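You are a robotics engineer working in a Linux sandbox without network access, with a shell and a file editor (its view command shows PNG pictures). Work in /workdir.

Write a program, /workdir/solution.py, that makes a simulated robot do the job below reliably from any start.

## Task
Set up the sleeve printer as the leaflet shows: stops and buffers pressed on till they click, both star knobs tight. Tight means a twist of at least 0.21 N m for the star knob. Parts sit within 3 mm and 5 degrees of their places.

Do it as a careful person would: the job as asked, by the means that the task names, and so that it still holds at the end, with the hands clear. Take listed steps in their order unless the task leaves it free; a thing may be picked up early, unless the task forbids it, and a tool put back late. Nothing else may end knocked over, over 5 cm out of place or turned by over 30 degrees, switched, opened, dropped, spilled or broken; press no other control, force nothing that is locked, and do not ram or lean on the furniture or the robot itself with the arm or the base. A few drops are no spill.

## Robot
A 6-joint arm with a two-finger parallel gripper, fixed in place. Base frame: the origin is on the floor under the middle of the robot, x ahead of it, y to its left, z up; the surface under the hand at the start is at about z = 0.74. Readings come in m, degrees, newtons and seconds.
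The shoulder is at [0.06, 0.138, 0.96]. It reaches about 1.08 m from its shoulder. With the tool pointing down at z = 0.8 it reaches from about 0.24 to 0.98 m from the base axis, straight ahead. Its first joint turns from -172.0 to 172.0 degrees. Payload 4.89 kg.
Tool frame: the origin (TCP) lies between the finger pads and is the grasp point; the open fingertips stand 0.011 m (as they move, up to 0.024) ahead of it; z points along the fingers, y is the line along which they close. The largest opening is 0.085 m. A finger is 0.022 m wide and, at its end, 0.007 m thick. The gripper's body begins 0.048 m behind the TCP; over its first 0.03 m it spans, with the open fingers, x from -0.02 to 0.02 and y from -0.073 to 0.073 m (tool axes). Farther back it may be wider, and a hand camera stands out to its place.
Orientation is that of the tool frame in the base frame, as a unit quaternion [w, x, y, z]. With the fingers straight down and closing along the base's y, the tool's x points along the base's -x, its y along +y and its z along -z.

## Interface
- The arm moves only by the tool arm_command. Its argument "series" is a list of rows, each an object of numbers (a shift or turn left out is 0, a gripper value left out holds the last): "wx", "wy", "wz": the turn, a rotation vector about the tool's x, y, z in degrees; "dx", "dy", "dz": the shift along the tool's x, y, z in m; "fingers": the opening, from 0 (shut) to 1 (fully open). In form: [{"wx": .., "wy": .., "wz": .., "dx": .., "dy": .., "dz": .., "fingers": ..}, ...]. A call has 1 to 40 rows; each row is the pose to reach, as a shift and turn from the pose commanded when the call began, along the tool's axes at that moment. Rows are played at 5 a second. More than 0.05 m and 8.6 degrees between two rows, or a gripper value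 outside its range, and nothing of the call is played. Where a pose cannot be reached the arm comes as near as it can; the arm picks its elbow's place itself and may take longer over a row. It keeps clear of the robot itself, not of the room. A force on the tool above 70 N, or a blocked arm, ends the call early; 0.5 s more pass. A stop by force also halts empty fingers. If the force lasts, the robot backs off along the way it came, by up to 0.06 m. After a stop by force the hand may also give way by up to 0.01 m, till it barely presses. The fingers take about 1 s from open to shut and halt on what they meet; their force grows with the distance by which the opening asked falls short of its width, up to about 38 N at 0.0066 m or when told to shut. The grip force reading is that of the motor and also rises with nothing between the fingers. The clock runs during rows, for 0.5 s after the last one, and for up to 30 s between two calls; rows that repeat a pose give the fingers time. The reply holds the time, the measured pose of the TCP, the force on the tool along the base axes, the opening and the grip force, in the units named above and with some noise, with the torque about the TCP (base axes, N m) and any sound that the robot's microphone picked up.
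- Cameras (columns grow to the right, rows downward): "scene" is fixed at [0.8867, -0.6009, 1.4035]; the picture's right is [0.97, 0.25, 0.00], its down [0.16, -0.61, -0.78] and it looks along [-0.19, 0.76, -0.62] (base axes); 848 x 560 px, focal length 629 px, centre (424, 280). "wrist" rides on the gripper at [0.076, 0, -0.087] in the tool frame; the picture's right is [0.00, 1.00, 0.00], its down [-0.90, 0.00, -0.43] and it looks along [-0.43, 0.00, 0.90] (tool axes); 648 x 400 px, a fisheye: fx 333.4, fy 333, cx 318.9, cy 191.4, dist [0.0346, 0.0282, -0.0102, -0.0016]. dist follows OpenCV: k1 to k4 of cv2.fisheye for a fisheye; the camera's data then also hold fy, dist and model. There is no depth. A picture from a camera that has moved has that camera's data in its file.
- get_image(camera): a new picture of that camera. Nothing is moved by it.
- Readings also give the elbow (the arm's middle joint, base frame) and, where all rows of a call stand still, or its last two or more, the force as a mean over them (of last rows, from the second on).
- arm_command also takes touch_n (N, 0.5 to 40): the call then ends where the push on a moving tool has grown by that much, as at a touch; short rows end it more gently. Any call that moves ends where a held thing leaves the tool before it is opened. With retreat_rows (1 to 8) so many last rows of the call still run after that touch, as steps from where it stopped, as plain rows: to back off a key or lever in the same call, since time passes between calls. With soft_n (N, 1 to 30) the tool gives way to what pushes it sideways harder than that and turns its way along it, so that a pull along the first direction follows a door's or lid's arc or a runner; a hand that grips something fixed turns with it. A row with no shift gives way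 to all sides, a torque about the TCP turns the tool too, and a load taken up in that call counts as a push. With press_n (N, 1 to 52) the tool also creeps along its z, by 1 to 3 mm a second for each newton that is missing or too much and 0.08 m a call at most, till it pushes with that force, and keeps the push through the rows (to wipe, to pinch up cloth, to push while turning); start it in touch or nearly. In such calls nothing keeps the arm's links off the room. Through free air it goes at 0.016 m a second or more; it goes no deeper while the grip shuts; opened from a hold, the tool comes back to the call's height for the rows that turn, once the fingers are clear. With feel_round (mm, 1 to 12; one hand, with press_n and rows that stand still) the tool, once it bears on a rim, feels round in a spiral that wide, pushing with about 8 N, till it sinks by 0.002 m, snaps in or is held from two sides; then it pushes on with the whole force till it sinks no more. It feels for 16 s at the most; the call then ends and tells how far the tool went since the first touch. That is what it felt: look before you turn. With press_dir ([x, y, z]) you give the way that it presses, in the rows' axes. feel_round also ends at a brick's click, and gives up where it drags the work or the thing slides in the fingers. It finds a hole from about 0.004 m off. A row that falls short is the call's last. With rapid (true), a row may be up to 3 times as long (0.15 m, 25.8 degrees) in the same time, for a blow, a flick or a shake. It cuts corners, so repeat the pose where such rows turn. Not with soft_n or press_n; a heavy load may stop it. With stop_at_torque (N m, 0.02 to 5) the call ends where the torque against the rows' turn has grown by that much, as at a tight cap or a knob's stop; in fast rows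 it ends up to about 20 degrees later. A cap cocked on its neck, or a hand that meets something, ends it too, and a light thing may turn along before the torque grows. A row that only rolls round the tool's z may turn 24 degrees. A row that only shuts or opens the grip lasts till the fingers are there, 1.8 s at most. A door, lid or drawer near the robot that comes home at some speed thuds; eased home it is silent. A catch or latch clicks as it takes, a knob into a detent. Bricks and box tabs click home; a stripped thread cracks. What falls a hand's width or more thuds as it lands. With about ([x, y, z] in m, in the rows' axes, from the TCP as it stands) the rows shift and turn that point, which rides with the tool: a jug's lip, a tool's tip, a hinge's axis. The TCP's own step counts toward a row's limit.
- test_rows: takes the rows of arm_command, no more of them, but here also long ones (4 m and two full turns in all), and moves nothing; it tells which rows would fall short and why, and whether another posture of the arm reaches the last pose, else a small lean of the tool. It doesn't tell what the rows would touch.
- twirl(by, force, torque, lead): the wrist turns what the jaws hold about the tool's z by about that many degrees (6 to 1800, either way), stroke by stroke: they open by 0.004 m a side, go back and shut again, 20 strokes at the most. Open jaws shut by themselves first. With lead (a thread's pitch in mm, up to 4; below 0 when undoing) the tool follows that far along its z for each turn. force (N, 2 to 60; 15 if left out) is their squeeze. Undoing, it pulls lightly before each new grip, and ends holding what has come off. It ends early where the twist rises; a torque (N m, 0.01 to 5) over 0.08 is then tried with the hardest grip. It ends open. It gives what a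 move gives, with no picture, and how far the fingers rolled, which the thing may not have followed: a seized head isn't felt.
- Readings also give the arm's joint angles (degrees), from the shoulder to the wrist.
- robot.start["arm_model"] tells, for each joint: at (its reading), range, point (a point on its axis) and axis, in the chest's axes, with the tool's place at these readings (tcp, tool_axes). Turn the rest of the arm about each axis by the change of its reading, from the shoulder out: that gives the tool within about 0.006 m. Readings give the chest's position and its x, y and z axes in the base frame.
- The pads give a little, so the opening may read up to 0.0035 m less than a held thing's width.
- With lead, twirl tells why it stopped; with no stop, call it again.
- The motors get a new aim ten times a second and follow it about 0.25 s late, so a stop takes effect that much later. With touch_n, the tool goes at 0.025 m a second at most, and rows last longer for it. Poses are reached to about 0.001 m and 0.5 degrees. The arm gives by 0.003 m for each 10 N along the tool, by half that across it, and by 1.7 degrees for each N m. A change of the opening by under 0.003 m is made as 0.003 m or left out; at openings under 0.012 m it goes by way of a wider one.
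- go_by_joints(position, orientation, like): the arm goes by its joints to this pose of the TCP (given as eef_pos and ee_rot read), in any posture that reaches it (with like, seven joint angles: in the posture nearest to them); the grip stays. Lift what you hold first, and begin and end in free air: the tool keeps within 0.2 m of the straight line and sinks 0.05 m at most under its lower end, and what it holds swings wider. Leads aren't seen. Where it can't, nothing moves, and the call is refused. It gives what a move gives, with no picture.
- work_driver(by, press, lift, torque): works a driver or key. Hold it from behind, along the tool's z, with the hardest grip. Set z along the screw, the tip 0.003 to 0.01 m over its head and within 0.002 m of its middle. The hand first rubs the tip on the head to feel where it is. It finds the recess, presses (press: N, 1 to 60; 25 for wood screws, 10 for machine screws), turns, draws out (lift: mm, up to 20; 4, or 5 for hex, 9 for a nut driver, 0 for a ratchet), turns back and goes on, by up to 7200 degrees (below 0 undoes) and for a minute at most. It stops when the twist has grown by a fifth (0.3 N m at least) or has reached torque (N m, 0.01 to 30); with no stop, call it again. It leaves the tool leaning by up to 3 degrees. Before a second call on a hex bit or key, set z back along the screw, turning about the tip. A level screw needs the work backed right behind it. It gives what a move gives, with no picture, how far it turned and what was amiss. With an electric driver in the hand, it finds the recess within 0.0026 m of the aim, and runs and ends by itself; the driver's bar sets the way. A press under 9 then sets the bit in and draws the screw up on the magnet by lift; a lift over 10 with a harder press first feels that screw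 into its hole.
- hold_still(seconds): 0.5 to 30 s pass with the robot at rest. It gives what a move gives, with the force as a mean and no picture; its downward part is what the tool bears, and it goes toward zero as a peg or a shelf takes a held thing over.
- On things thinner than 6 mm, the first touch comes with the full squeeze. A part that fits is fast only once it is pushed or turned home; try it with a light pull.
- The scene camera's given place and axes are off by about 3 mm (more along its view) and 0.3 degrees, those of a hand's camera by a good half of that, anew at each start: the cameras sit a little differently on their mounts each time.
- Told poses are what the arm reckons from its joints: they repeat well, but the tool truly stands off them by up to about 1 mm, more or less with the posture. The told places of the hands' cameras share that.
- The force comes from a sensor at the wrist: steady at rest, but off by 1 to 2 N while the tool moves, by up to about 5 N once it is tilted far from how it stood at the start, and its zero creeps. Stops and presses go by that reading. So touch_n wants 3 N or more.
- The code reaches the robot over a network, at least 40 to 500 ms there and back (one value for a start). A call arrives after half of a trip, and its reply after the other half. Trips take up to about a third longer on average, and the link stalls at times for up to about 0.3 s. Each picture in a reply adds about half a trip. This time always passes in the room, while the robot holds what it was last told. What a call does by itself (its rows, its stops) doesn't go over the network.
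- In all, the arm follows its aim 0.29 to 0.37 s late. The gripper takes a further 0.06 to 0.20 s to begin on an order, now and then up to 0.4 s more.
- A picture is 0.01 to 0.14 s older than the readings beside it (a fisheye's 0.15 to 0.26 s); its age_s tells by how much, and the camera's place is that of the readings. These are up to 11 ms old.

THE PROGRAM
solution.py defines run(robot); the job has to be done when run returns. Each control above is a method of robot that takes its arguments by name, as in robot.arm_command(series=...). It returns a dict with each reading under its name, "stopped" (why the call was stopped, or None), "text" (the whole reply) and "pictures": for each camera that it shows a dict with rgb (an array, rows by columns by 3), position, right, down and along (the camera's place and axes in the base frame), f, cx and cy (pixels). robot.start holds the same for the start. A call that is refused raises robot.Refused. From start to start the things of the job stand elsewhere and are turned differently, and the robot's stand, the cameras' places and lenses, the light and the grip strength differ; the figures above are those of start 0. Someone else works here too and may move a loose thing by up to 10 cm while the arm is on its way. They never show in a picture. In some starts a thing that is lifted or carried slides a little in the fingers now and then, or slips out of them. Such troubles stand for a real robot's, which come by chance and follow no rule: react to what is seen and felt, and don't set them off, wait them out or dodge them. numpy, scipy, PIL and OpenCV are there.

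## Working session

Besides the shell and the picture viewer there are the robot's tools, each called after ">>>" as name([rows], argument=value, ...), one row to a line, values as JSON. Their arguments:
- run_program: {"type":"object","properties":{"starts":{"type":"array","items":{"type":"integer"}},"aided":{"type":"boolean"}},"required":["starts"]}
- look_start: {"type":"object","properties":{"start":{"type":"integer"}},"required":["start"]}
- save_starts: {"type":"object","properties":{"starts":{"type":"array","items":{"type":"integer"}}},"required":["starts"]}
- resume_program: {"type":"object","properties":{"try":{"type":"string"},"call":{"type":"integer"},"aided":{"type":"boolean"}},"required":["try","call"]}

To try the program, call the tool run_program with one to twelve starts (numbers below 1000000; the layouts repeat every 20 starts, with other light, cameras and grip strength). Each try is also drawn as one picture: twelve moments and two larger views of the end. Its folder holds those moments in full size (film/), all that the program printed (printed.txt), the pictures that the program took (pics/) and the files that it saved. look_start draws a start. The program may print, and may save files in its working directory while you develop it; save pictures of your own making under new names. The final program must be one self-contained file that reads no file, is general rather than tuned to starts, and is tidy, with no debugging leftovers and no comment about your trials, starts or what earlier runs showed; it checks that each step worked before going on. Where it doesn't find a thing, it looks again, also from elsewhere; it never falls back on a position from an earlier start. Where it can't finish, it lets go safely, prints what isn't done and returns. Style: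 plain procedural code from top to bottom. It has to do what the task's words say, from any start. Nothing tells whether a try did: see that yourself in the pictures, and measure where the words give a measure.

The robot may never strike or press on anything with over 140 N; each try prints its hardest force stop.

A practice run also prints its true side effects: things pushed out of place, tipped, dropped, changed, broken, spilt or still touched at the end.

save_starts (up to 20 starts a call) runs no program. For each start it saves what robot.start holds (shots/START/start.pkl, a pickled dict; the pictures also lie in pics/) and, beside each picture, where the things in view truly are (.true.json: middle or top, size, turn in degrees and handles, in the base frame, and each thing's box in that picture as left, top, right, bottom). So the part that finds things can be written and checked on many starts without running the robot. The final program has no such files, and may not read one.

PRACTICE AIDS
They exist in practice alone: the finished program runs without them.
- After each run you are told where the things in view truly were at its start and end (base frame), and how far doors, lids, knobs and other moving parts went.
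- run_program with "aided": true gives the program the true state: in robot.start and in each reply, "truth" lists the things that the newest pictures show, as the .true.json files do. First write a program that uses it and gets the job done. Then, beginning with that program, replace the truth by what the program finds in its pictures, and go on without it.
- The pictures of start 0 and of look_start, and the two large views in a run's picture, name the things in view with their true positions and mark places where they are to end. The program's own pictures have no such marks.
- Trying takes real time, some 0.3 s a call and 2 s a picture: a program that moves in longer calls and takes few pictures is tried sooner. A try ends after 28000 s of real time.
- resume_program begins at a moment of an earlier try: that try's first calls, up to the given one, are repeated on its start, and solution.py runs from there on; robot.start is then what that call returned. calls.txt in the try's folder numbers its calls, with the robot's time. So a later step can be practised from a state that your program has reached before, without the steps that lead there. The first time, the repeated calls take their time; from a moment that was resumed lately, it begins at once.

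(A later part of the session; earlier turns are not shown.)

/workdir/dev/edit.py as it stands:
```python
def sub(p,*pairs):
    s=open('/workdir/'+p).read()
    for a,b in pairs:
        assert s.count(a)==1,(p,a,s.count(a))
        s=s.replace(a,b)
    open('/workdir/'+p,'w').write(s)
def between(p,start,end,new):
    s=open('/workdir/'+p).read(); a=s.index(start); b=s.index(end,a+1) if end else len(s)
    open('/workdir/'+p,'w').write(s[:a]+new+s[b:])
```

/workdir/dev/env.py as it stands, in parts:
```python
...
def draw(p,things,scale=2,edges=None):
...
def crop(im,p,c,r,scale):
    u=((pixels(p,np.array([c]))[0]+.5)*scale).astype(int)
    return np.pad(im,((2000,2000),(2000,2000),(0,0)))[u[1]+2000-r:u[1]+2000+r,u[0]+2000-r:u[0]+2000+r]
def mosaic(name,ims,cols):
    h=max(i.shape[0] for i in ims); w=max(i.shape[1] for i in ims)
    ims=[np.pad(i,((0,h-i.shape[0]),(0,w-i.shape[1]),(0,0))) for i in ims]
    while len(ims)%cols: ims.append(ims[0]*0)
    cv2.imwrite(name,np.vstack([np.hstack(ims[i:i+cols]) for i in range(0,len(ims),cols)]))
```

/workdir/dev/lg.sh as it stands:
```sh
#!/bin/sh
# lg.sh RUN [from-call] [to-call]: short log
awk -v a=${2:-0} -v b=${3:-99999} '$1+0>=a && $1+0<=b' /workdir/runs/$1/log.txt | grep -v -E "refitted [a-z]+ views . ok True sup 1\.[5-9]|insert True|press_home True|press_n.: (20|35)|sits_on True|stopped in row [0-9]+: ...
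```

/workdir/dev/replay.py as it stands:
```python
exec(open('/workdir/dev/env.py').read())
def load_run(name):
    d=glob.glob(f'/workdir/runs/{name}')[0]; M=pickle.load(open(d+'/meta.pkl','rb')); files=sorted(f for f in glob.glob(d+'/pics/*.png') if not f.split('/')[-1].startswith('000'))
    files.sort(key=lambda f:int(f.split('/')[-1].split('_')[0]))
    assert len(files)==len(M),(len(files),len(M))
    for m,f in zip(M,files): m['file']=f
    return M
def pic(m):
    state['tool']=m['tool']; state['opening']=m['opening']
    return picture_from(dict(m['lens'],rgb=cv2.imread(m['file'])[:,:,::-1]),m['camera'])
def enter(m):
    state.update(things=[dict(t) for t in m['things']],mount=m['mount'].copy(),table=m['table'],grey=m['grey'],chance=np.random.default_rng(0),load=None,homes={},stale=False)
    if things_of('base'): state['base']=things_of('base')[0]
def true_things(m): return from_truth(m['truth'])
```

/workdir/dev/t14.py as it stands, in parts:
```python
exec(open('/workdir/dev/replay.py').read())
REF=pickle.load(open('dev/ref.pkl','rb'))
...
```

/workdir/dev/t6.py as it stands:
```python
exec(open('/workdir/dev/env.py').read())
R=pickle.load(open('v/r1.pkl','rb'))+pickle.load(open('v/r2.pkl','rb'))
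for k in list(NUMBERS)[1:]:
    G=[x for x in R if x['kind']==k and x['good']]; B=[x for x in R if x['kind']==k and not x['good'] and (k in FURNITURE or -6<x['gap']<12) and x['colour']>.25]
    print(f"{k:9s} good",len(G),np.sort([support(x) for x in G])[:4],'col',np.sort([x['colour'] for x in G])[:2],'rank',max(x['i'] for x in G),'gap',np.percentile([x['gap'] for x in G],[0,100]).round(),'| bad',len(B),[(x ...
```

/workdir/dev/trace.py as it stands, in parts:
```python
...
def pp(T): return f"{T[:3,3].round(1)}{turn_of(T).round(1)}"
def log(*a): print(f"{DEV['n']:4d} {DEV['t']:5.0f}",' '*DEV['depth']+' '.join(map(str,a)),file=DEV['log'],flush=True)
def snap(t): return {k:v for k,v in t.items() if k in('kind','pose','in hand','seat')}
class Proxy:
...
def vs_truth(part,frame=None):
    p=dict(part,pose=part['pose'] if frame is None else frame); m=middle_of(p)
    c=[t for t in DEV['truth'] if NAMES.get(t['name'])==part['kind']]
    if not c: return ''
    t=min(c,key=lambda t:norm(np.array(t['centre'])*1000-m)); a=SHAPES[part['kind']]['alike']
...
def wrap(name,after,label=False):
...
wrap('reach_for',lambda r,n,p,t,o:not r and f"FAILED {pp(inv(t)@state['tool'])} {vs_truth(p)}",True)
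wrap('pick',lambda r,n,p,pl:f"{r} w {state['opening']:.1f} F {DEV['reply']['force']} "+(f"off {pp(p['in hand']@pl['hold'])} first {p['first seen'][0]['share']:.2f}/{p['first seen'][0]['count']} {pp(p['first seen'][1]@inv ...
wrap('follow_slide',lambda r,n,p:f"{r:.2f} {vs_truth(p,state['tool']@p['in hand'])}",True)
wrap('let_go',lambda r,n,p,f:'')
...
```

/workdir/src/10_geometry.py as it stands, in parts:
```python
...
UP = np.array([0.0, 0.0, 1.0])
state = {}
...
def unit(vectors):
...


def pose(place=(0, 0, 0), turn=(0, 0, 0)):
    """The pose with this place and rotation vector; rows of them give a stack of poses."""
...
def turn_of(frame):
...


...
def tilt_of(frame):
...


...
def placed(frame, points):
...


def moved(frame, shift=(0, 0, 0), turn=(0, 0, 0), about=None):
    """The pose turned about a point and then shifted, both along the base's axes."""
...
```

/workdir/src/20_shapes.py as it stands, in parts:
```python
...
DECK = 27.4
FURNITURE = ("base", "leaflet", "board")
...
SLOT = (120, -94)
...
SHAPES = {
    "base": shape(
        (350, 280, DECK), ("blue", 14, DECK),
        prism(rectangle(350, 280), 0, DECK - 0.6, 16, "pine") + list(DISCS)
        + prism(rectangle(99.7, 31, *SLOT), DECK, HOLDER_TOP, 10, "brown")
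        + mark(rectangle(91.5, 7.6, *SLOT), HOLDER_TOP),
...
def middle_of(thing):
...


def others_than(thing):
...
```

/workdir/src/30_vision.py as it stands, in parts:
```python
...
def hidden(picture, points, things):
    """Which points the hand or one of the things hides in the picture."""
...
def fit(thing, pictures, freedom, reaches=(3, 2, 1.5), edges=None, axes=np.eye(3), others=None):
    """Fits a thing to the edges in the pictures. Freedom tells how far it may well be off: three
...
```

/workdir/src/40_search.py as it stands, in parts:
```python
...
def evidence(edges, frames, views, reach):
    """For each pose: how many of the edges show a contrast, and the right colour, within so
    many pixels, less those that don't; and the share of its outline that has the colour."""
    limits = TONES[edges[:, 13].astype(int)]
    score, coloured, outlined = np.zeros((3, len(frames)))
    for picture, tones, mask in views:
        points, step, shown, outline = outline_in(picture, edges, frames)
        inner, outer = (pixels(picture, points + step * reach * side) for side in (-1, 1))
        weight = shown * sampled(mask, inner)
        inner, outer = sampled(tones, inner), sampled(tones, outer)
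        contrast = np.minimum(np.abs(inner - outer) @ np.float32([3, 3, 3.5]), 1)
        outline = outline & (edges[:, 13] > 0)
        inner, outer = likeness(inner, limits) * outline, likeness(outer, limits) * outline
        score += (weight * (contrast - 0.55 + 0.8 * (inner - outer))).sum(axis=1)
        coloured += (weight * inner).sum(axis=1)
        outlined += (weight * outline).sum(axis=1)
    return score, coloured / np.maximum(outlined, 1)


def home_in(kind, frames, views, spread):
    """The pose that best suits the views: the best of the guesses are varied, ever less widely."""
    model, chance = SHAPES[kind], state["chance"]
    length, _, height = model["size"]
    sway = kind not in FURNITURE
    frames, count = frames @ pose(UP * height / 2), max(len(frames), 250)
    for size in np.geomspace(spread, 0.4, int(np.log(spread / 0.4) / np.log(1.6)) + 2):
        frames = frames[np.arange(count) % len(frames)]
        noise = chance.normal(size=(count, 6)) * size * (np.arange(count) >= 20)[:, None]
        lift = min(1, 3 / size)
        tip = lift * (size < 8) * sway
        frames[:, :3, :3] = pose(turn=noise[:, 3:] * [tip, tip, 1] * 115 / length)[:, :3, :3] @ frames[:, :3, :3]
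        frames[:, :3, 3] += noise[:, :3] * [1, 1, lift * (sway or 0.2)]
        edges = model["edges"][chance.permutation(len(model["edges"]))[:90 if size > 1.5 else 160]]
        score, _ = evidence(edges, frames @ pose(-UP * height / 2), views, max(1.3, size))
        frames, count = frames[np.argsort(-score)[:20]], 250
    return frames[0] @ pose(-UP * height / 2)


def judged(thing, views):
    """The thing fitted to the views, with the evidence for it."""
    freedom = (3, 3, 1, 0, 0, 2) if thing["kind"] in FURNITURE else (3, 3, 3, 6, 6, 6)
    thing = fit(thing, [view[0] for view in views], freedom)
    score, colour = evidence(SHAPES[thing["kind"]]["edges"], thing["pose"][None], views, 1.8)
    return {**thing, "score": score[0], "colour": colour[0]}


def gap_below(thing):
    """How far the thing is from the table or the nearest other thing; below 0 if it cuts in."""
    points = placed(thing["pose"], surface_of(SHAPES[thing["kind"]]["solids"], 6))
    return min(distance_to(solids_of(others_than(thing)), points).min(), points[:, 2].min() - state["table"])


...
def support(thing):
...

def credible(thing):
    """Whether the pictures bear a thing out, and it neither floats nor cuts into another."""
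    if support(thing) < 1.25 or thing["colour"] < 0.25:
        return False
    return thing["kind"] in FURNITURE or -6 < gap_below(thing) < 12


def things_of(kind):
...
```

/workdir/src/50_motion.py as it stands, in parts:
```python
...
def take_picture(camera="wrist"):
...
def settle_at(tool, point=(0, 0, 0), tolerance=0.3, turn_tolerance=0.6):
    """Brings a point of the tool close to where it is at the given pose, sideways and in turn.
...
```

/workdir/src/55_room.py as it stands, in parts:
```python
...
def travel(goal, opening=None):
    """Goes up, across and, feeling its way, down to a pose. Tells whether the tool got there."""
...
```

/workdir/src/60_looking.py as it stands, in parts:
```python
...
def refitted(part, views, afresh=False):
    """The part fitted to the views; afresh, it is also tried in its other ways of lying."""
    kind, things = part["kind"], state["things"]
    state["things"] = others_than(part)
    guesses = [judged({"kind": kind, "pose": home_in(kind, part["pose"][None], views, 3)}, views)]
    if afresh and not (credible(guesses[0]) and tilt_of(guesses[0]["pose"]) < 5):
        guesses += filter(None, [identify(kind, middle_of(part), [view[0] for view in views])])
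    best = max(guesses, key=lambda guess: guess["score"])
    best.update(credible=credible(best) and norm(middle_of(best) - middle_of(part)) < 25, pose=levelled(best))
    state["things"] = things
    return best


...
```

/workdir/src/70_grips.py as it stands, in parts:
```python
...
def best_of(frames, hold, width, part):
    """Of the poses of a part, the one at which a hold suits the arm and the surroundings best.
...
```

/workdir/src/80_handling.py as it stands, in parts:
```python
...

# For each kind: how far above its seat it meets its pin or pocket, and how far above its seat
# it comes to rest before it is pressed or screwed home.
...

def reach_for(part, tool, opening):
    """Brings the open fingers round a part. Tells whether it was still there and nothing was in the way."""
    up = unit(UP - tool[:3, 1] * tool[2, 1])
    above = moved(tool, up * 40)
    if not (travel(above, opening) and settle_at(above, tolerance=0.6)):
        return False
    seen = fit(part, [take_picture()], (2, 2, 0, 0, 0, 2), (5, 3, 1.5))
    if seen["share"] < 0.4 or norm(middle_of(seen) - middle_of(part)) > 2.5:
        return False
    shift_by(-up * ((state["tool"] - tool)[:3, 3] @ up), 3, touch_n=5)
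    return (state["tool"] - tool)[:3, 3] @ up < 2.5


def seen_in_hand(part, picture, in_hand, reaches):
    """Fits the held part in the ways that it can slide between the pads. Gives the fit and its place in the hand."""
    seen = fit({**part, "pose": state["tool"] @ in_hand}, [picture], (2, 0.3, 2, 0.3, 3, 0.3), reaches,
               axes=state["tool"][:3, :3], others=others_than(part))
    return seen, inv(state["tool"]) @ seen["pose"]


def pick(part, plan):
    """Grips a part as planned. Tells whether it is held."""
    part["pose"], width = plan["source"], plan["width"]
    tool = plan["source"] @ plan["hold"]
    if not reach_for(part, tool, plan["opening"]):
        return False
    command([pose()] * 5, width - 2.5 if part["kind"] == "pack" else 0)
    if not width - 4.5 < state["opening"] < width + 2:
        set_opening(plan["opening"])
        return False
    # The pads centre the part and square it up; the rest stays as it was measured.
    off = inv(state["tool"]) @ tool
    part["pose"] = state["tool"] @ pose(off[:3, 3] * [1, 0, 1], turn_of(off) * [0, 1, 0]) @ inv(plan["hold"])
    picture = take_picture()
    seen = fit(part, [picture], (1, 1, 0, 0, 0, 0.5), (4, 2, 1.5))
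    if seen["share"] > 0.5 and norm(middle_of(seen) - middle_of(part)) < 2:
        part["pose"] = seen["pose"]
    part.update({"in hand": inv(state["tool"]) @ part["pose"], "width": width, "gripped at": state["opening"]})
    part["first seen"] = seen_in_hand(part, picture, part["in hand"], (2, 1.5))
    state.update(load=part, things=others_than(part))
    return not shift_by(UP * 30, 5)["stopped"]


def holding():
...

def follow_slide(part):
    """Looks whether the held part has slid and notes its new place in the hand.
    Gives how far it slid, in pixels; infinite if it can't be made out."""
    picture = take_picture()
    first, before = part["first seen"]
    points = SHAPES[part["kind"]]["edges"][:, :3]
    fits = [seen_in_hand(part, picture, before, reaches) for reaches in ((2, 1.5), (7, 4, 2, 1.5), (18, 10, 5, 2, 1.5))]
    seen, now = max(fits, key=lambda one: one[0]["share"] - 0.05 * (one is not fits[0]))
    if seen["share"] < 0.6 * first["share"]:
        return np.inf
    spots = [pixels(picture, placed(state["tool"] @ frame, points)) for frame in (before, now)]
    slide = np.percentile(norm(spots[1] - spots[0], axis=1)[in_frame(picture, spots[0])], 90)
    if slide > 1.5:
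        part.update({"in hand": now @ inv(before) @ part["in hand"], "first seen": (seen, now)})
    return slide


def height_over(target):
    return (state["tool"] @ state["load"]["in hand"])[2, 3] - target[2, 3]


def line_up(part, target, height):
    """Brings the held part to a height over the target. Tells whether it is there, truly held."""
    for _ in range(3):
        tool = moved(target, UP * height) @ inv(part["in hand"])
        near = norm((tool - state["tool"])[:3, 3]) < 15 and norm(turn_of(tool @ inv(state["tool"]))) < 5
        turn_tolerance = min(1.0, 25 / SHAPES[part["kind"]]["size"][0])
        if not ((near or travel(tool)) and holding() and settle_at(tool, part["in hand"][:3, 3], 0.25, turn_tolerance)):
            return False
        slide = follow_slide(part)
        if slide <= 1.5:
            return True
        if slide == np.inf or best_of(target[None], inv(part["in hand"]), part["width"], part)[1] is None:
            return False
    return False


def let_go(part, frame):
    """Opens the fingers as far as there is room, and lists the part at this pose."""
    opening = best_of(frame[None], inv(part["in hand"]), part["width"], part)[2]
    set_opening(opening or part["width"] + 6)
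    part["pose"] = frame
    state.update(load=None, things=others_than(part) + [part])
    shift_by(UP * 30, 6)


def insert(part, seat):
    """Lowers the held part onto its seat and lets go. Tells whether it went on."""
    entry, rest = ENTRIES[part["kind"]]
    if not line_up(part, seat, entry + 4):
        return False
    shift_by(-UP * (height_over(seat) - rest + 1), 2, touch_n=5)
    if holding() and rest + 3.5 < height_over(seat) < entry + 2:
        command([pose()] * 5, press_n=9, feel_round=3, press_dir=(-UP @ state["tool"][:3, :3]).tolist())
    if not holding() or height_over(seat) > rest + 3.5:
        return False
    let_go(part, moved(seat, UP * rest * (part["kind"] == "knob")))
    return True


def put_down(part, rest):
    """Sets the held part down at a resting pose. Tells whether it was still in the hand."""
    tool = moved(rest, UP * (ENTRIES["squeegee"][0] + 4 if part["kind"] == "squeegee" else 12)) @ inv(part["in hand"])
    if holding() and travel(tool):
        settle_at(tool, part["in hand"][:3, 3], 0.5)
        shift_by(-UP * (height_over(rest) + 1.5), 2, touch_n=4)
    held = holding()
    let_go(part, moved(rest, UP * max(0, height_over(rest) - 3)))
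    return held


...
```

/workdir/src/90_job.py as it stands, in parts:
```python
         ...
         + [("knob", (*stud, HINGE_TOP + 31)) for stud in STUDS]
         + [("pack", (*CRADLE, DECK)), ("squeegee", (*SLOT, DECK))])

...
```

```bash
cd /workdir && dev/lg.sh 012_start11
```

```text
 44 100 calibrate 3.11 8 mount [ 74.4 1.2 -84.8][-20.1 -19.9 88.4] base [640.1 180.3 739.3][ -0. 0. -45.] 
 44 100 calibrate 0.22 17 mount [ 74.5 1.3 -84.9][-20.2 -19.9 88.5] base [639.9 180.3 739.4][ -0.1 0.1 -45.1] 
 53 129 survey missing [] (13s)
 62 159 measure bed True [477.6 424.9 754. ] tilt 0.2 err [-0.4 -0.1 -1. ] yaw -0.0 tilt 0.2/0 
 62 159 plan_move tip [-48. 0. 3.] w 56 open 68 lean 0/0 roll -8/56 to [ 0. 38. 27.4] 
 70 183 pick True w 56.1 F [0.1, 0.5, -3.0] off [0.6 0.1 0.2][ 0. -0. -0.2] first 0.81/53 [ 0. -0.1 -0.3][-0.4 -0.3 0. ] 
 77 200 follow_slide 1.48 err [-0.4 0.2 -1.1] yaw 0.0 tilt 0.1/0 
 78 203 let_go at [ 0.6 -0.3 -0.5][ 0.1 -0.1 0.1] F [-0.4, -1.1, 0.9]
 89 230 measure bed True [667.1 206.8 775.4] tilt 0.1 err [ 0.1 -0.2 -0.6] yaw 0.2 tilt 0.1/0 
 89 230 install ======== bed done 
 102 258 refitted other knob views 2 ok False sup 1.21 share 0.68 n 200 col 0.51 moved 0.3 
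 102 258 measure stop True [833. -88.9 754.3] tilt 0.0 err [-0. 0.1 -0.7] tilt 0.0/0 
 102 258 plan_move tip [-3.5 0. 3. ] w 18 open 30 lean 0/0 roll -5/64 to [-141.5 38. 27.4] 
 112 288 pick True w 18.0 F [0.7, -0.6, -0.1] off [-1.1 0. 0.4][0. 0. 0.2] first 0.89/36 [-1.6 -0.1 2.1][-0.1 0.2 0. ] 
 120 306 follow_slide 1.00 err [ 0.8 -0.6 -1.5] tilt 0.1/0 
 121 309 let_go at [ 0.2 -0.1 0.5][ 0.2 -0.1 -0.1] F [0.9, -0.3, 0.9]
 132 335 measure stop True [566.7 307.5 776.9] tilt 0.0 err [-0.3 -0.5 -1.1] tilt 0.0/0 
 140 361 install ======== stop done 
 155 396 measure stop True [ 861.9 -113.7 754.8] tilt 0.0 err [-0.1 0.3 -0.2] tilt 0.0/0 
 155 396 plan_move tip [-3.5 0. 3. ] w 18 open 30 lean 0/0 roll -1/-35 to [-70. -0.5 27.4] 
 164 423 pick True w 18.0 F [0.6, 0.0, -0.6] off [-0.7 0.2 0.2][-0. -0. 0.1] first 0.92/38 [-2.1 -0.1 2.6][-0. 1.1 -0. ] 
 171 439 follow_slide 0.89 err [ 0.4 0.4 -0.8] tilt 0.2/0 
 172 443 let_go at [0.2 0.2 1. ][ 0. -0.3 -0. ] F [0.3, 0.1, 0.9]
 183 469 measure stop True [589.8 229.1 776.9] tilt 0.0 err [-0.2 0.1 -1.1] tilt 0.0/0 
 189 490 install ======== stop done 
 214 555 measure stop True [ 785.8 -202.5 748.3] tilt 87.5 err [-0.2 0.5 -0.7] tilt 87.5/87 
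 214 555 plan_move tip [0. 0. 8.5] w 18 open 30 lean 43/45 roll 108/10 to [408.4 -59.6 5.5] 
 223 583 pick True w 18.0 F [-0.3, -0.3, -0.2] off [-0.2 0.2 -0.1][-0.2 -0. 0.2] first 0.87/38 [ 0.1 0.4 -0.4][ 0.3 0.3 -0.3] 
 229 604 let_go at [ 0.2 -0.4 1.2][ 0. -0. 0.1] F [-0.8, 2.0, -0.4]
 231 609 put_down True 
 247 647 measure stop True [ 885.4 -151.2 754.8] tilt 0.0 err [ 0.4 0.8 -0.2] tilt 0.0/0 
 247 647 plan_move tip [-3.5 0. 3. ] w 18 open 30 lean 0/0 roll -4/-45 to [70. -0.5 27.4] 
 256 673 pick True w 17.7 F [0.6, -0.5, -0.3] off [-0.1 0. 0.6][-0. -0. 0.] first 0.94/34 [-2.1 0. 2.4][0. 1.1 0. ] 
 261 686 follow_slide 0.64 err [ 0.1 0.3 -0.8] tilt 0.3/0 
 262 689 let_go at [ 0. -0.1 1. ][-0. 0.2 -0. ] F [0.6, 0.1, 1.5]
 273 715 measure stop True [689.1 130.3 776.9] tilt 0.0 err [ 0.1 0.3 -1.1] tilt 0.0/0 
 280 739 install ======== stop done (9s)
 309 817 measure buffer True [673.5 -53.8 748.1] tilt 87.8 err [ 0.5 0.2 -0.9] tilt 87.8/88 
 309 817 plan_move none 
 309 817 plan_move tip [-3.5 0. 10.5] w 18 open 30 lean 2/0 roll 30/10 to [378. -77. 14.5] 
 317 843 pick True w 15.9 F [0.6, -0.2, -0.1] off [-0. 1.1 -0.2][ 0. 0.1 -0.1] first 0.78/18 [-0.5 -0.3 1. ][ 0. -0.3 -0.1] 
 321 856 let_go at [0.8 0.2 0.2][ 0. 0. -0.1] F [-0.5, 0.2, 4.4]
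 323 860 put_down True 
 338 893 measure buffer True [ 780.6 -150. 755.4] tilt 0.0 err [-0.4 0. -0.6] tilt 0.0/0 
 338 893 plan_move tip [0. 0. 3.] w 18 open 30 lean 0/0 roll -6/-1 to [-125. -24.5 27.4] 
 347 918 pick True w 15.9 F [0.1, 0.1, 0.3] off [-0.7 -0. 0.2][-0. -0. -0.] first 0.75/24 [-2.8 -0.6 3.1][-0.9 1.1 0. ] 
 353 933 follow_slide 1.03 err [ 0.4 -0.3 -0.1] tilt 0.3/0 
 354 936 let_go at [ 0.4 -0. 1. ][ 0.1 0.2 -0.1] F [0.8, -0.6, 1.4]
 366 965 measure buffer True [534.3 251.5 777.6] tilt 0.0 err [-0.7 -0.5 -0.4] tilt 0.0/0 
 373 989 install ======== buffer done (9s)
 393 1038 measure buffer True [ 843.2 -137.6 754.1] tilt 87.7 err [ 0.2 0.4 -0.9] tilt 87.7/88 
 393 1038 plan_move tip [0. 0. 8.5] w 18 open 30 lean 43/45 roll 11/24 to [ 328.4 -109.6 5.4] 
 401 1061 pick True w 15.9 F [-0.9, 1.8, -0.2] off [-0.9 0.5 0.2][ 0.8 -0.2 0.8] first 0.64/28 [-0.2 -0. 0.6][ 0.1 -0.8 0. ] 
 408 1084 let_go at [-0.3 -0.1 -0.4][-0. -0. -0.1] F [1.8, -1.9, 3.6]
 410 1089 put_down True 
 426 1126 measure buffer True [ 794.3 -130.1 755.5] tilt 0.0 err [ 0.3 -0.1 -0.5] tilt 0.0/0 
 426 1126 plan_move tip [0. 0. 3.] w 18 open 30 lean 0/0 roll 7/-5 to [125. -24.5 27.4] 
 435 1151 pick True w 15.9 F [-0.3, -0.3, 0.6] off [-1.7 -0.4 0. ][-0. 0.2 -0. ] first 0.83/24 [-2.4 0.1 2.9][ 0. 2.4 -0. ] 
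 440 1162 follow_slide 1.18 err [ 1. -0.6 -1.3] tilt 0.2/1 
 441 1166 let_go at [ 0.6 -0.1 0.9][-0.2 -0.2 -0.3] F [0.8, -0.9, 1.3]
 453 1195 measure buffer True [710.7 75. 777.5] tilt 0.0 err [-0.3 -0. -0.5] tilt 0.0/0 
 460 1219 install ======== buffer done (7s)
 470 1246 measure screen True [298.3 465.2 756. ] tilt 0.2 err [ 0.3 0.2 -1. ] yaw 0.4 tilt 0.2/0 
 470 1246 plan_move tip [35. 62.5 5.5] w 25 open 37 lean 0/0 roll 6/-127 to [ 0. 38. 47.] 
 479 1271 pick True w 24.9 F [0.6, -0.4, -2.2] off [-0.4 0.3 0.3][ 0. -0.2 -0.2] first 0.86/101 [ 0.1 -0.2 -0.8][-0. -0.1 0.1] 
 485 1286 follow_slide 0.83 err [-0.1 0.1 -1.2] yaw -0.1 tilt 0.1/0 
 486 1293 let_go at [-0.1 0.2 0.6][-0. -0. 0.1] F [-0.2, -0.2, -1.4]
 497 1318 measure screen True [667.4 207.8 797.6] tilt 0.0 err [-0.6 -0.2 -0.4] yaw -0.2 tilt 0.0/0 
 497 1318 install ======== screen done 
 510 1346 measure plate True [792.6 -10.6 749.6] tilt 0.0 err [-0.4 0.4 -0.4] yaw 0.6 tilt 0.0/0 
 510 1346 plan_move tip [0. 0. 1.5] w 24 open 36 lean 0/0 roll -43/62 to [-90. 100.5 69. ] 
 518 1367 pick True w 24.0 F [-0.1, -0.5, 0.2] off [-0.9 0.1 0.3][-0. -0. 0.1] first 0.91/56 [ 0.1 -0. -0.2][-0.1 -0.1 -0.1] 
 525 1383 follow_slide 1.43 err [-0.2 0.2 -0.3] yaw -0.4 tilt 0.1/0 
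 526 1388 let_go at [-0.3 0.2 0.4][ 0.2 -0. -0.3] F [-0.6, 0.0, 5.1]
 537 1414 measure plate True [647.1 315.4 813.2] tilt 0.0 err [ 0.1 0.4 -0.8] yaw -0.2 tilt 0.0/0 
 537 1414 install ======== plate done 
 550 1443 refitted other knob views 2 ok False sup 1.13 share 0.56 n 203 col 0.43 moved 1.7 
 550 1443 measure plate True [879.4 -67.7 749.8] tilt 0.0 err [-0.6 0.3 -0.2] yaw -0.0 tilt 0.0/0 
 550 1443 plan_move tip [0. 0. 1.5] w 24 open 36 lean 0/0 roll 39/49 to [ 90. 100.5 69. ] 
 554 1454 reach_for FAILED [ 0.2 -0. -40. ][-0. -0. 0.2] err [ 59.4 -35.7 -0.2] yaw 1.0 tilt 0.0/0 
 554 1454 pick False w 36.0 F [0.6, -0.4, 0.7] 
 568 1486 refitted plate views 3 ok False sup -0.06 share 0.38 n 183 col 0.00 moved 8.1 
 568 1486 measure plate False [879.4 -67.7 749.8] tilt 0.0 err [ 59.4 -35.7 -0.2] yaw 1.0 tilt 0.0/0 
 602 1559 survey missing [] 
 615 1588 measure plate True [820.1 -32.1 749.9] tilt 0.0 err [ 0.1 -0.1 -0.1] yaw -0.0 tilt 0.0/0 
 615 1588 plan_move tip [0. 0. 1.5] w 24 open 36 lean 0/0 roll 42/49 to [ 90. 100.5 69. ] 
 624 1614 pick True w 24.0 F [0.1, -0.3, 0.2] off [-1.1 0.2 -0.2][-0. 0.3 -0.1] first 0.84/62 [-0.2 0. 0.7][ 0.1 -0.5 0. ] 
 630 1625 follow_slide 1.31 err [ 0.8 -0.1 -0.5] yaw 0.2 tilt 0.2/0 
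 631 1630 let_go at [-0.3 -0. 0.7][0.1 0. 0.2] F [1.2, 0.0, 4.0]
 642 1657 refitted plate views 3 ok True sup 1.40 share 0.83 n 222 col 0.36 moved 0.9 
 642 1657 measure plate True [774.2 187.6 813.2] tilt 0.0 err [ 0.2 -0.4 -0.8] yaw -0.1 tilt 0.0/0 
 642 1657 install ======== plate done (8s)
 655 1683 refitted knob views 3 ok False sup 1.22 share 0.61 n 200 col 0.61 moved 0.4 
 655 1683 measure knob False [824.6 100.1 753.8] tilt 87.2 err [-0.4 0.1 -0.2] yaw -5.3 tilt 87.2/90 
 691 1764 survey missing [] 
 704 1793 refitted knob views 3 ok False sup 1.19 share 0.63 n 202 col 0.58 moved 0.2 
 704 1793 measure knob False [824.9 100.1 753.8] tilt 89.5 err [-0.1 0.1 -0.2] yaw -0.7 tilt 89.5/90 
 738 1866 survey missing [] 
 751 1894 refitted knob views 3 ok False sup 1.21 share 0.64 n 202 col 0.59 moved 0.6 
 751 1894 measure knob False [825.1 100.4 753.7] tilt 90.2 err [ 0.1 0.4 -0.3] yaw 1.3 tilt 90.2/90 
 785 1969 survey missing [] 
 798 1998 refitted knob views 3 ok False sup 1.23 share 0.64 n 203 col 0.60 moved 0.4 
 798 1998 measure knob False [825.1 100.3 754. ] tilt 89.1 err [ 0.1 0.3 -0. ] yaw -0.1 tilt 89.1/90 
 842 2118 survey missing [] (28s)
 842 2118 end; real 1594 cpu 108
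```

```bash
cd /workdir && cat > dev/t12.py <<'E'
exec(open('/workdir/dev/replay.py').read())
M=load_run(sys.argv[1]); ims=[]
for i,m in enumerate(M):
    if m['label'].startswith('follow_slide') and M[i-1]['label'].startswith('pick') and m['load']['kind'] in sys.argv[2].split(','):
        for q in (M[i-1],m):
            im=cv2.imread(q['file'])[130:340,215:425]; im=cv2.resize(im,None,fx=1.5,fy=1.5,interpolation=cv2.INTER_CUBIC)
            cv2.putText(im,str(q['n']),(3,15),0,.5,(0,0,255)); ims.append(im)
mosaic('v/a.png',ims[:16],4)
E
python3 dev/t12.py 012_start14 buffer,stop,knob
```

```text
(no output)
```

View /workdir/v/a.png

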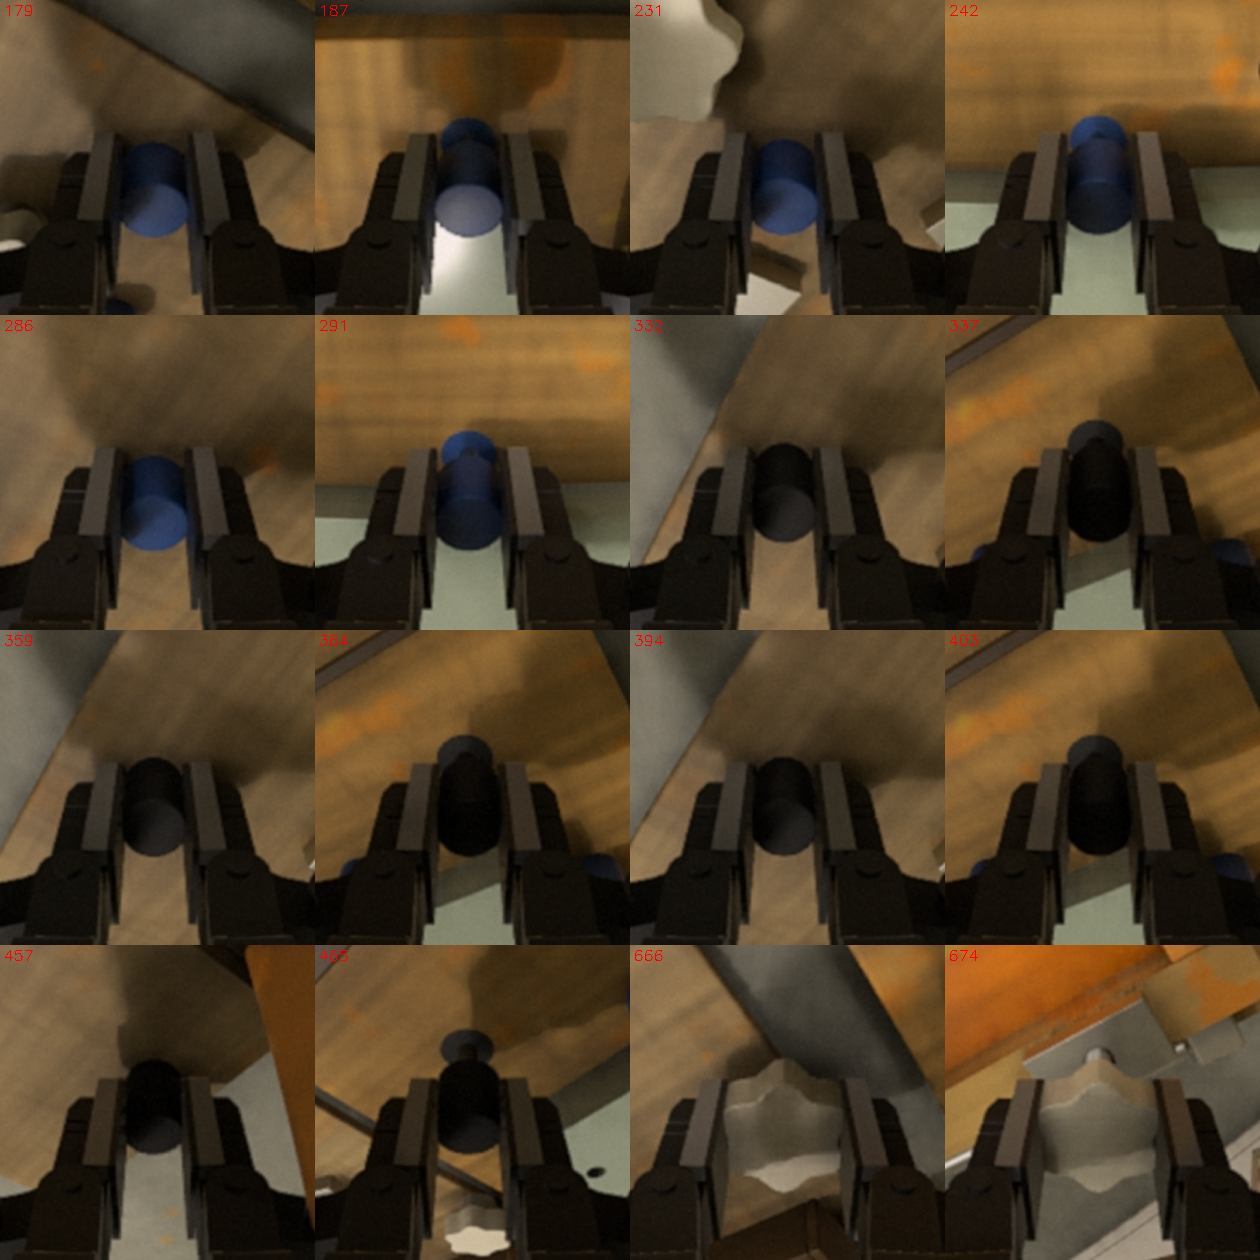

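```bash
cd /workdir && cat > dev/t13.py <<'E'
exec(open('/workdir/dev/replay.py').read())
M=load_run('012_start11'); Q=[m for m in M if 643<m['n']<=655 or 692<m['n']<=704]; enter([m for m in M if m['n']>655][0]); ims=[]
k=[t for t in things_of('knob') if tilt_of(t['pose'])>45][0]
for m in Q:
    p=pic(m); ims+= [crop(draw(p,[],5),p,middle_of(k),160,5),crop(draw(p,[k],5),p,middle_of(k),160,5)]
mosaic('v/a.png',ims,4)
for r in ('012_start14','012_start2'):
    M=load_run(r)
    for a,b in zip(M,M[1:]):
        if a['label'].startswith('follow') and b['label'].startswith('follow'): print(r,a['n'],a['load']['kind'],pp(b['load']['in hand']@inv(a['load']['in hand'])), (b['load']['in hand']-a['load']['in hand'])[:3,3])
E
python3 dev/t13.py
```

```text
012_start14 403 buffer [ 2.95  1.04 -0.61] [-0.12 -6.45 -0.01] [-0.17  1.1  -0.77]
012_start14 465 buffer [ 0.88 -0.64  0.47] [-1.94 -2.05  0.05] [-0.47  0.64  0.44]
012_start14 732 knob [-0.52  0.47 -0.02] [1.67 1.29 0.89] [ 0.22 -0.47 -0.04]
012_start14 791 pack [ 0.03 -0.14  6.42] [-0.05  0.2   0.19] [ 0.11 -0.12  6.42]
012_start14 837 squeegee [-0.23 -0.16 -0.61] [-0.18  0.34  0.2 ] [ 0.21  0.06 -0.61]
012_start2 77 bed [-0.12  0.78  0.15] [ 2.63  0.59 -0.04] [ 0.12 -0.28  0.61]
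012_start2 219 stop [-2.97 -0.06  2.72] [-0.28  2.56  0.03] [-1.73  0.07  2.82]
012_start2 224 stop [-2.57 -0.03  1.34] [-0.19  3.74  0.  ] [-0.56  0.07  1.58]
012_start2 281 buffer [-1.18  1.44  2.7 ] [ 0.04 -3.48  0.01] [-2.82  1.42  2.65]
012_start2 339 buffer [-4.3  -0.09  2.8 ] [-0.1   7.02  0.01] [-0.99 -0.04  2.59]
012_start2 433 plate [-0.33 -0.21 -0.09] [0.13 0.89 1.11] [ 0.08 -0.27 -0.09]
012_start2 667 squeegee [-0.87 -0.03 -0.31] [0.05 1.09 0.34] [ 0.52 -0.09 -0.33]
```

View /workdir/v/a.png

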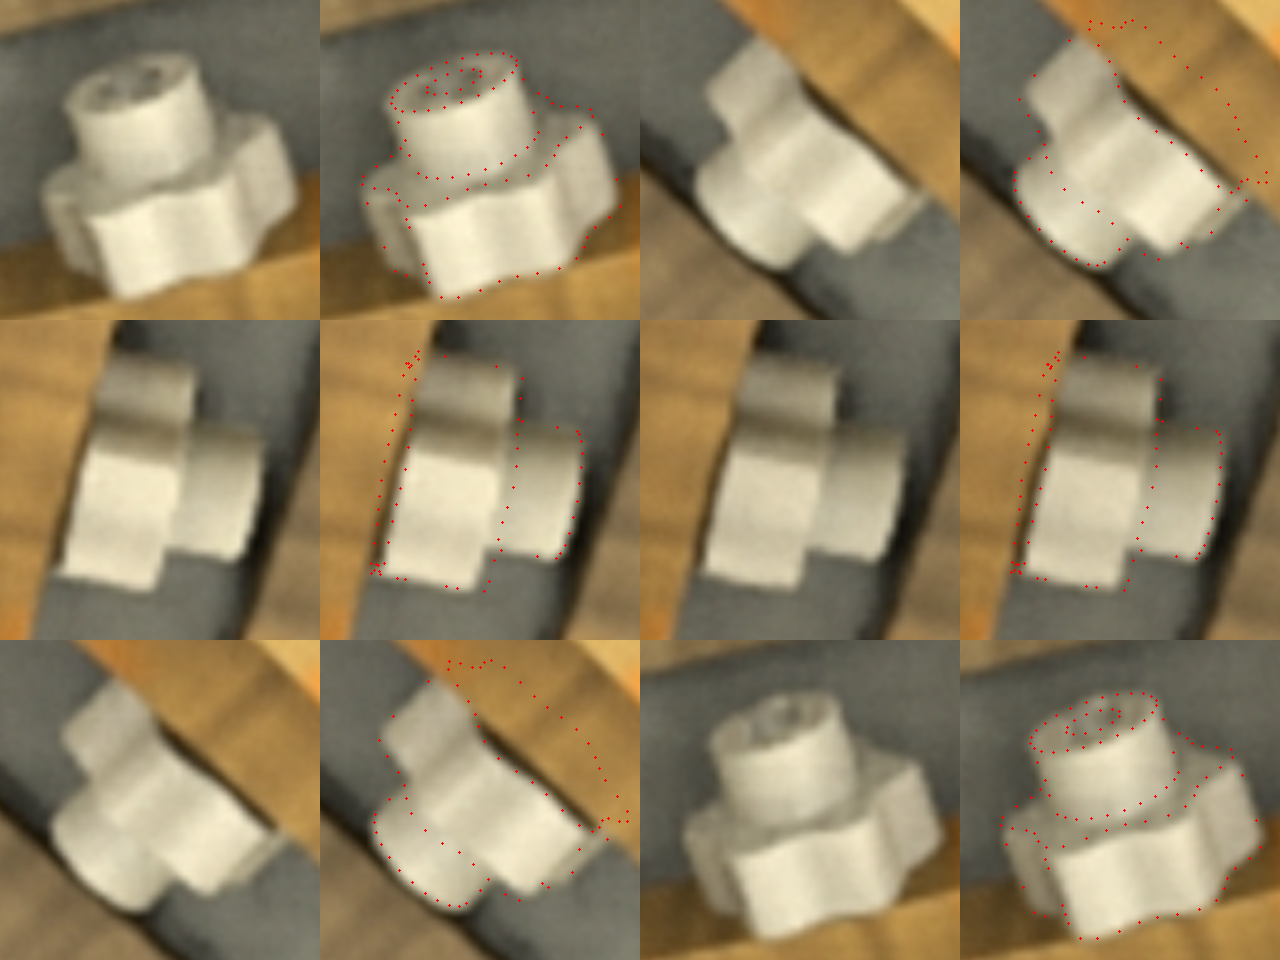

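```bash
cd /workdir && python3 - <<'E'
exec(open('dev/edit.py').read())
between('src/40_search.py','def judged(','def gap_below','''def judged(thing, views):
    """The thing fitted to the views, with the evidence for it from its edges that are in sight."""
    freedom = (3, 3, 1, 0, 0, 2) if thing["kind"] in FURNITURE else (3, 3, 3, 6, 6, 6)
    thing = fit(thing, [view[0] for view in views], freedom)
    edges, found = SHAPES[thing["kind"]]["edges"], np.zeros(3)
    for view in views:
        in_sight = ~hidden(view[0], placed(thing["pose"], edges[:, :3]), state["things"])
        if in_sight.any():
            found += evidence(edges[in_sight], thing["pose"][None], [view], 1.8)[:, 0]
    return {**thing, "score": found[0], "colour": found[1] / max(found[2], 1)}


''')
sub('src/40_search.py',('''many pixels, less those that don't; and the share of its outline that has the colour."""''','''many pixels, less those that don't; how much of its outline has the colour; and out of how much."""'''),
('    return score, coloured / np.maximum(outlined, 1)','    return np.array([score, coloured, outlined])'),
('        score, _ = evidence(edges, frames @ pose(-UP * height / 2), views, max(1.3, size))','        score = evidence(edges, frames @ pose(-UP * height / 2), views, max(1.3, size))[0]'),
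('def credible(thing):','def credible(thing, least=1.25):'),('support(thing) < 1.25 or','support(thing) < least or'))
sub('src/60_looking.py',('credible=credible(best) and','credible=credible(best, 1.1) and'))
between('src/80_handling.py','# For each kind: how far above','def reach_for','''# For each kind: how far above its seat it is lined up, and how far above its seat it comes
# to rest before it is pressed or screwed home.
ENTRIES = {"bed": (22, 0), "stop": (34, 1.5), "buffer": (34, 1.5), "screen": (56, 0), "plate": (35, 0),
           "knob": (26, 7.5), "pack": (19, 0), "squeegee": (31, 0)}


def up_along_pads(tool):
    return unit(UP - tool[:3, 1] * tool[2, 1])


''')
sub('src/80_handling.py',('    up = unit(UP - tool[:3, 1] * tool[2, 1])\n','    up = up_along_pads(tool)\n'))
between('src/80_handling.py','def seen_in_hand','def pick(','''def seen_in_hand(part, picture, frame, freedom, reaches=(4, 2, 1.5)):
    """Fits the held part; its freedom is given along the pads, across them and upward.
    Gives the share of its edges that fit and its place in the hand."""
    across, up = state["tool"][:3, 1], up_along_pads(state["tool"])
    axes = np.column_stack([np.cross(across, up), across, up])
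    seen = fit({**part, "pose": frame}, [picture], freedom, reaches, axes=axes, others=others_than(part))
    return seen["share"], inv(state["tool"]) @ seen["pose"]


''')
between('src/80_handling.py','    picture = take_picture()\n    seen = fit(part, [picture], (1, 1, 0','    state.update(load=part','''    part.update({"in hand": inv(state["tool"]) @ part["pose"], "width": width, "gripped at": state["opening"],
                 "last seen": seen_in_hand(part, take_picture(), part["pose"], (1, 0.5, 1, 0.3, 1, 0.3))})
''')
between('src/80_handling.py','def follow_slide','def height_over','''def follow_slide(part):
    """Looks whether the held part has sunk or swung between the pads, and notes its new place
    in the hand. Tells whether it could be made out."""
    picture = take_picture()
    former, before = part["last seen"]
    starts = [moved(state["tool"] @ before, -up_along_pads(state["tool"]) * drop) for drop in (0, 3, 6, 9, 12)]
    fits = [seen_in_hand(part, picture, start, (0, 0.5, 3, 0, 0, 0)) for start in starts]
    best = np.argmax([share - 0.03 * i for i, (share, _) in enumerate(fits)])
    share, now = fits[best]
    if share < 0.8 * former:
        swung = max((seen_in_hand(part, picture, start, (1, 0.5, 3, 0, 3, 0), (12, 6, 3, 1.5)) for start in starts),
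                    key=lambda one: one[0])
        share, now = swung if swung[0] > share + 0.15 else (share, now)
    if share < 0.55 * former:
        return False
    slide = now @ inv(before)
    slide[1, 3] = 0
    part.update({"in hand": slide @ part["in hand"], "last seen": (former, now)})
    return True


''')
between('src/80_handling.py','def line_up','def let_go','''def line_up(part, target, height):
    """Brings the held part to a height over the target. Tells whether it is there, truly held."""
    turn_tolerance = min(1.0, 25 / SHAPES[part["kind"]]["size"][0])
    for _ in range(3):
        aimed = part["in hand"]
        tool = moved(target, UP * height) @ inv(aimed)
        near = norm((tool - state["tool"])[:3, 3]) < 15 and norm(turn_of(tool @ inv(state["tool"]))) < 5
        if not ((near or travel(tool)) and holding() and settle_at(tool, aimed[:3, 3], 0.25, turn_tolerance)
                and follow_slide(part)):
            return False
        before, now = state["tool"] @ aimed, state["tool"] @ part["in hand"]
        if norm((now - before)[:2, 3]) < 0.4 and norm(turn_of(now @ inv(before))) < 0.5:
            return True
        if best_of(target[None], inv(part["in hand"]), part["width"], part)[1] is None:
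            return False
    return False


''')
sub('src/80_handling.py',('line_up(part, seat, entry + 4)','line_up(part, seat, entry)'),
('rest + 3.5 < height_over(seat) < entry + 2:','height_over(seat) > rest + 3.5:'),
('''(ENTRIES["squeegee"][0] + 4 if part["kind"] == "squeegee" else 12)''','''(31 if part["kind"] == "squeegee" else 14)'''))
sub('src/90_job.py',('(*SLOT, DECK))])','(*SLOT, DECK + 2.2))])'))
sub('dev/trace.py',('''first {p['first seen'][0]['share']:.2f}/{p['first seen'][0]['count']} {pp(p['first seen'][1]@inv(p['in hand']))}''','''first {p['last seen'][0]:.2f}'''),
('''wrap('follow_slide',lambda r,n,p:f"{r:.2f} {vs_truth(p,state['tool']@p['in hand'])}",True)''',
'''wrap('follow_slide',lambda r,n,p:'',True)
_fs=follow_slide
def follow_slide(p):
    a=p['in hand']; r=_fs(p); d=p['in hand']@inv(a); sh=(p['in hand']-a)[:3,3]
    log('slide' if norm(sh)<1.5 and norm(turn_of(d))<.5 and r else 'SLIDE',p['kind'],r,sh,f"{turn_of(d)[1]:.1f}",vs_truth(p,state['tool']@p['in hand'])); return r'''),
("if k in('kind','pose','in hand','seat')","if k in('kind','pose','in hand','seat','last seen')"))
E
cat > dev/t14.py <<'E'
exec(open('/workdir/dev/replay.py').read())
for r in sys.argv[1:]:
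  M=load_run(r)
  for i,m in enumerate(M):
    if m['label'].startswith('follow_slide') and M[i-1]['label'].startswith('pick'):
        enter(M[i-1]); p=dict(m['load']); state['things']=[dict(t) for t in m['things']]
        P=pic(M[i-1]); p['last seen']=seen_in_hand(p,P,state['tool']@p['in hand'],(1,.5,1,.3,1,.3))
        Q=pic(m); take_picture=lambda:Q; a=p['in hand']; f=p['last seen'][0]; ok=follow_slide(p)
        s=seen_in_hand(p,Q,state['tool']@p['last seen'][1],(0,0,0,0,0,0),(1.5,))[0]
        print(r[4:],m['n'],p['kind'],ok,f"{f:.2f} {s:.2f}",(p['in hand']-a)[:3,3],turn_of(p['in hand']@inv(a))[1].round(1))
E
python3 dev/t14.py 012_start2 012_start11 012_start14
```

```text
start2 77 bed True 0.72 0.68 [ 0.  -0.   0.1] 0.0
start2 120 stop True 0.68 0.81 [ 0.   0.  -0.1] -0.0
start2 170 stop True 0.67 0.71 [-0.    0.    0.23] -0.0
start2 219 stop True 0.63 0.71 [ 0.    0.   -0.11] -0.0
start2 281 buffer True 0.68 0.58 [0.   0.   0.02] -0.0
start2 339 buffer True 0.72 0.67 [ 0.    0.   -0.04] -0.0
start2 391 screen True 0.78 0.90 [ 0.    0.   -0.17] 0.0
start2 433 plate True 0.82 0.73 [ 0.    0.   -0.01] -0.0
start2 474 plate True 0.73 0.71 [-0.   -0.   -0.45] -0.0
start2 515 knob True 0.90 0.72 [-0.    0.    0.04] -0.0
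start2 575 knob True 0.80 0.64 [-0.   -0.    0.17] -0.0
start2 632 pack True 0.83 0.94 [-0.01 -0.   -0.03] -0.0
start2 667 squeegee True 0.68 0.60 [-0.    0.   -0.35] 0.0
start11 77 bed True 0.79 0.77 [ 0.    0.   -0.01] 0.0
start11 120 stop True 0.92 0.70 [-0.  -0.  -0.2] -0.0
start11 171 stop True 0.92 0.73 [ 0.   -0.    0.18] 0.0
start11 261 stop True 0.94 0.80 [-0.   -0.    0.11] -0.0
start11 353 buffer True 0.75 0.60 [-0.    0.    0.16] 0.0
start11 440 buffer True 0.83 0.57 [-0.    0.   -0.02] -0.0
start11 485 screen True 0.86 0.83 [ 0.   -0.   -0.18] 0.0
start11 525 plate True 0.89 0.69 [ 0.    0.   -0.21] -0.0
start11 630 plate True 0.81 0.63 [ 0. -0.  0.] -0.0
start14 80 bed True 0.79 0.81 [-0.    0.   -0.05] 0.0
start14 187 stop True 0.87 0.82 [ 0.   -0.    0.03] -0.0
start14 242 stop True 0.87 0.75 [-0.   -0.    0.21] -0.0
start14 291 stop True 0.88 0.77 [ 0.   -0.    0.05] 0.0
start14 337 buffer True 0.68 0.48 [-0.    0.    0.21] 0.0
start14 364 buffer True 0.62 0.55 [10.06  0.   -7.36] -9.7
start14 403 buffer True 0.67 0.48 [-0.    0.    0.35] 0.0
start14 465 buffer True 0.71 0.81 [0.04 0.   0.14] 0.0
start14 511 screen True 0.81 0.85 [0.   0.   0.44] 0.0
start14 554 plate True 0.88 0.66 [ 0.    0.   -0.08] -0.0
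start14 597 plate True 0.89 0.75 [ 0.38  0.   -0.54] 2.3
start14 633 plate True 0.91 0.80 [-0.   -0.   -0.32] -0.0
start14 674 knob True 0.90 0.85 [0.   0.   0.12] -0.0
start14 732 knob True 0.90 0.78 [ 0.    0.   -0.03] 0.0
start14 791 pack True 1.00 0.98 [0.   0.   6.36] -0.0
start14 837 squeegee True 0.80 0.64 [ 0.   -0.   -1.25] -0.0
```

```bash
cd /workdir && export OMP_NUM_THREADS=1; (python3 dev/t5.py v/r1.pkl 0 1 2 4 5 8 9 10 & python3 dev/t5.py v/r2.pkl 11 12 14 15 16 17 18 27; wait); python3 dev/t6.py
```

```text
2 plate MISSING 321
4 board MISSING 3
4 plate MISSING 289
10 buffer MISSING 102
11 board MISSING 3
11 plate MISSING 266
12 board MISSING 2
12 knob MISSING 104
12 plate MISSING 371
base      good 16 [1.56 1.64 1.7  1.72] col [0.53 0.61] rank 5 gap [-1.  1.] | bad 33 [(5, 0.51, 183), (27, 0.52, 215), (8, 0.6, 200), (5, 0.6, 241)]
screen    good 16 [1.36 1.54 1.54 1.55] col [0.53 0.59] rank 0 gap [-2.  6.] | bad 0 []
bed       good 16 [1.7  1.75 1.77 1.8 ] col [0.67 0.71] rank 0 gap [-1.  6.] | bad 0 []
pack      good 16 [1.4  1.44 1.47 1.53] col [0.38 0.39] rank 4 gap [1. 6.] | bad 4 [(0, -0.07, 440), (12, 0.31, 649), (9, 0.39, 797), (1, 0.65, 765)]
squeegee  good 16 [1.42 1.54 1.61 1.71] col [0.9  0.93] rank 1 gap [7. 9.] | bad 12 [(12, 0.81, 845), (5, 0.82, 770), (0, 0.84, 770), (27, 0.87, 778)]
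board     good 13 [1.35 1.38 1.38 1.38] col [0.53 0.63] rank 0 gap [-1. -0.] | bad 17 [(0, 0.92, 569), (12, 0.92, 51), (2, 0.96, 720), (11, 1.01, 51)]
stop      good 48 [1.56 1.63 1.65 1.66] col [0.59 0.62] rank 2 gap [-2.  6.] | bad 34 [(18, 0.98, 317), (12, 0.99, 246), (8, 1.03, 332), (12, 1.21, 483)]
buffer    good 31 [1.54 1.57 1.61 1.67] col [0.94 0.96] rank 6 gap [-1.  6.] | bad 28 [(0, 0.83, 602), (11, 0.9, 730), (8, 1.02, 767), (10, 1.14, 9)]
knob      good 31 [1.37 1.43 1.44 1.46] col [0.59 0.66] rank 8 gap [-2.  6.] | bad 28 [(10, 0.75, 254), (18, 0.76, 107), (16, 0.78, 569), (12, 1.01, 334)]
plate     good 25 [1.45 1.51 1.63 1.64] col [0.68 0.72] rank 12 gap [-3.  1.] | bad 29 [(11, 0.76, 25), (17, 0.78, 719), (17, 0.82, 743), (9, 0.82, 739)]
```

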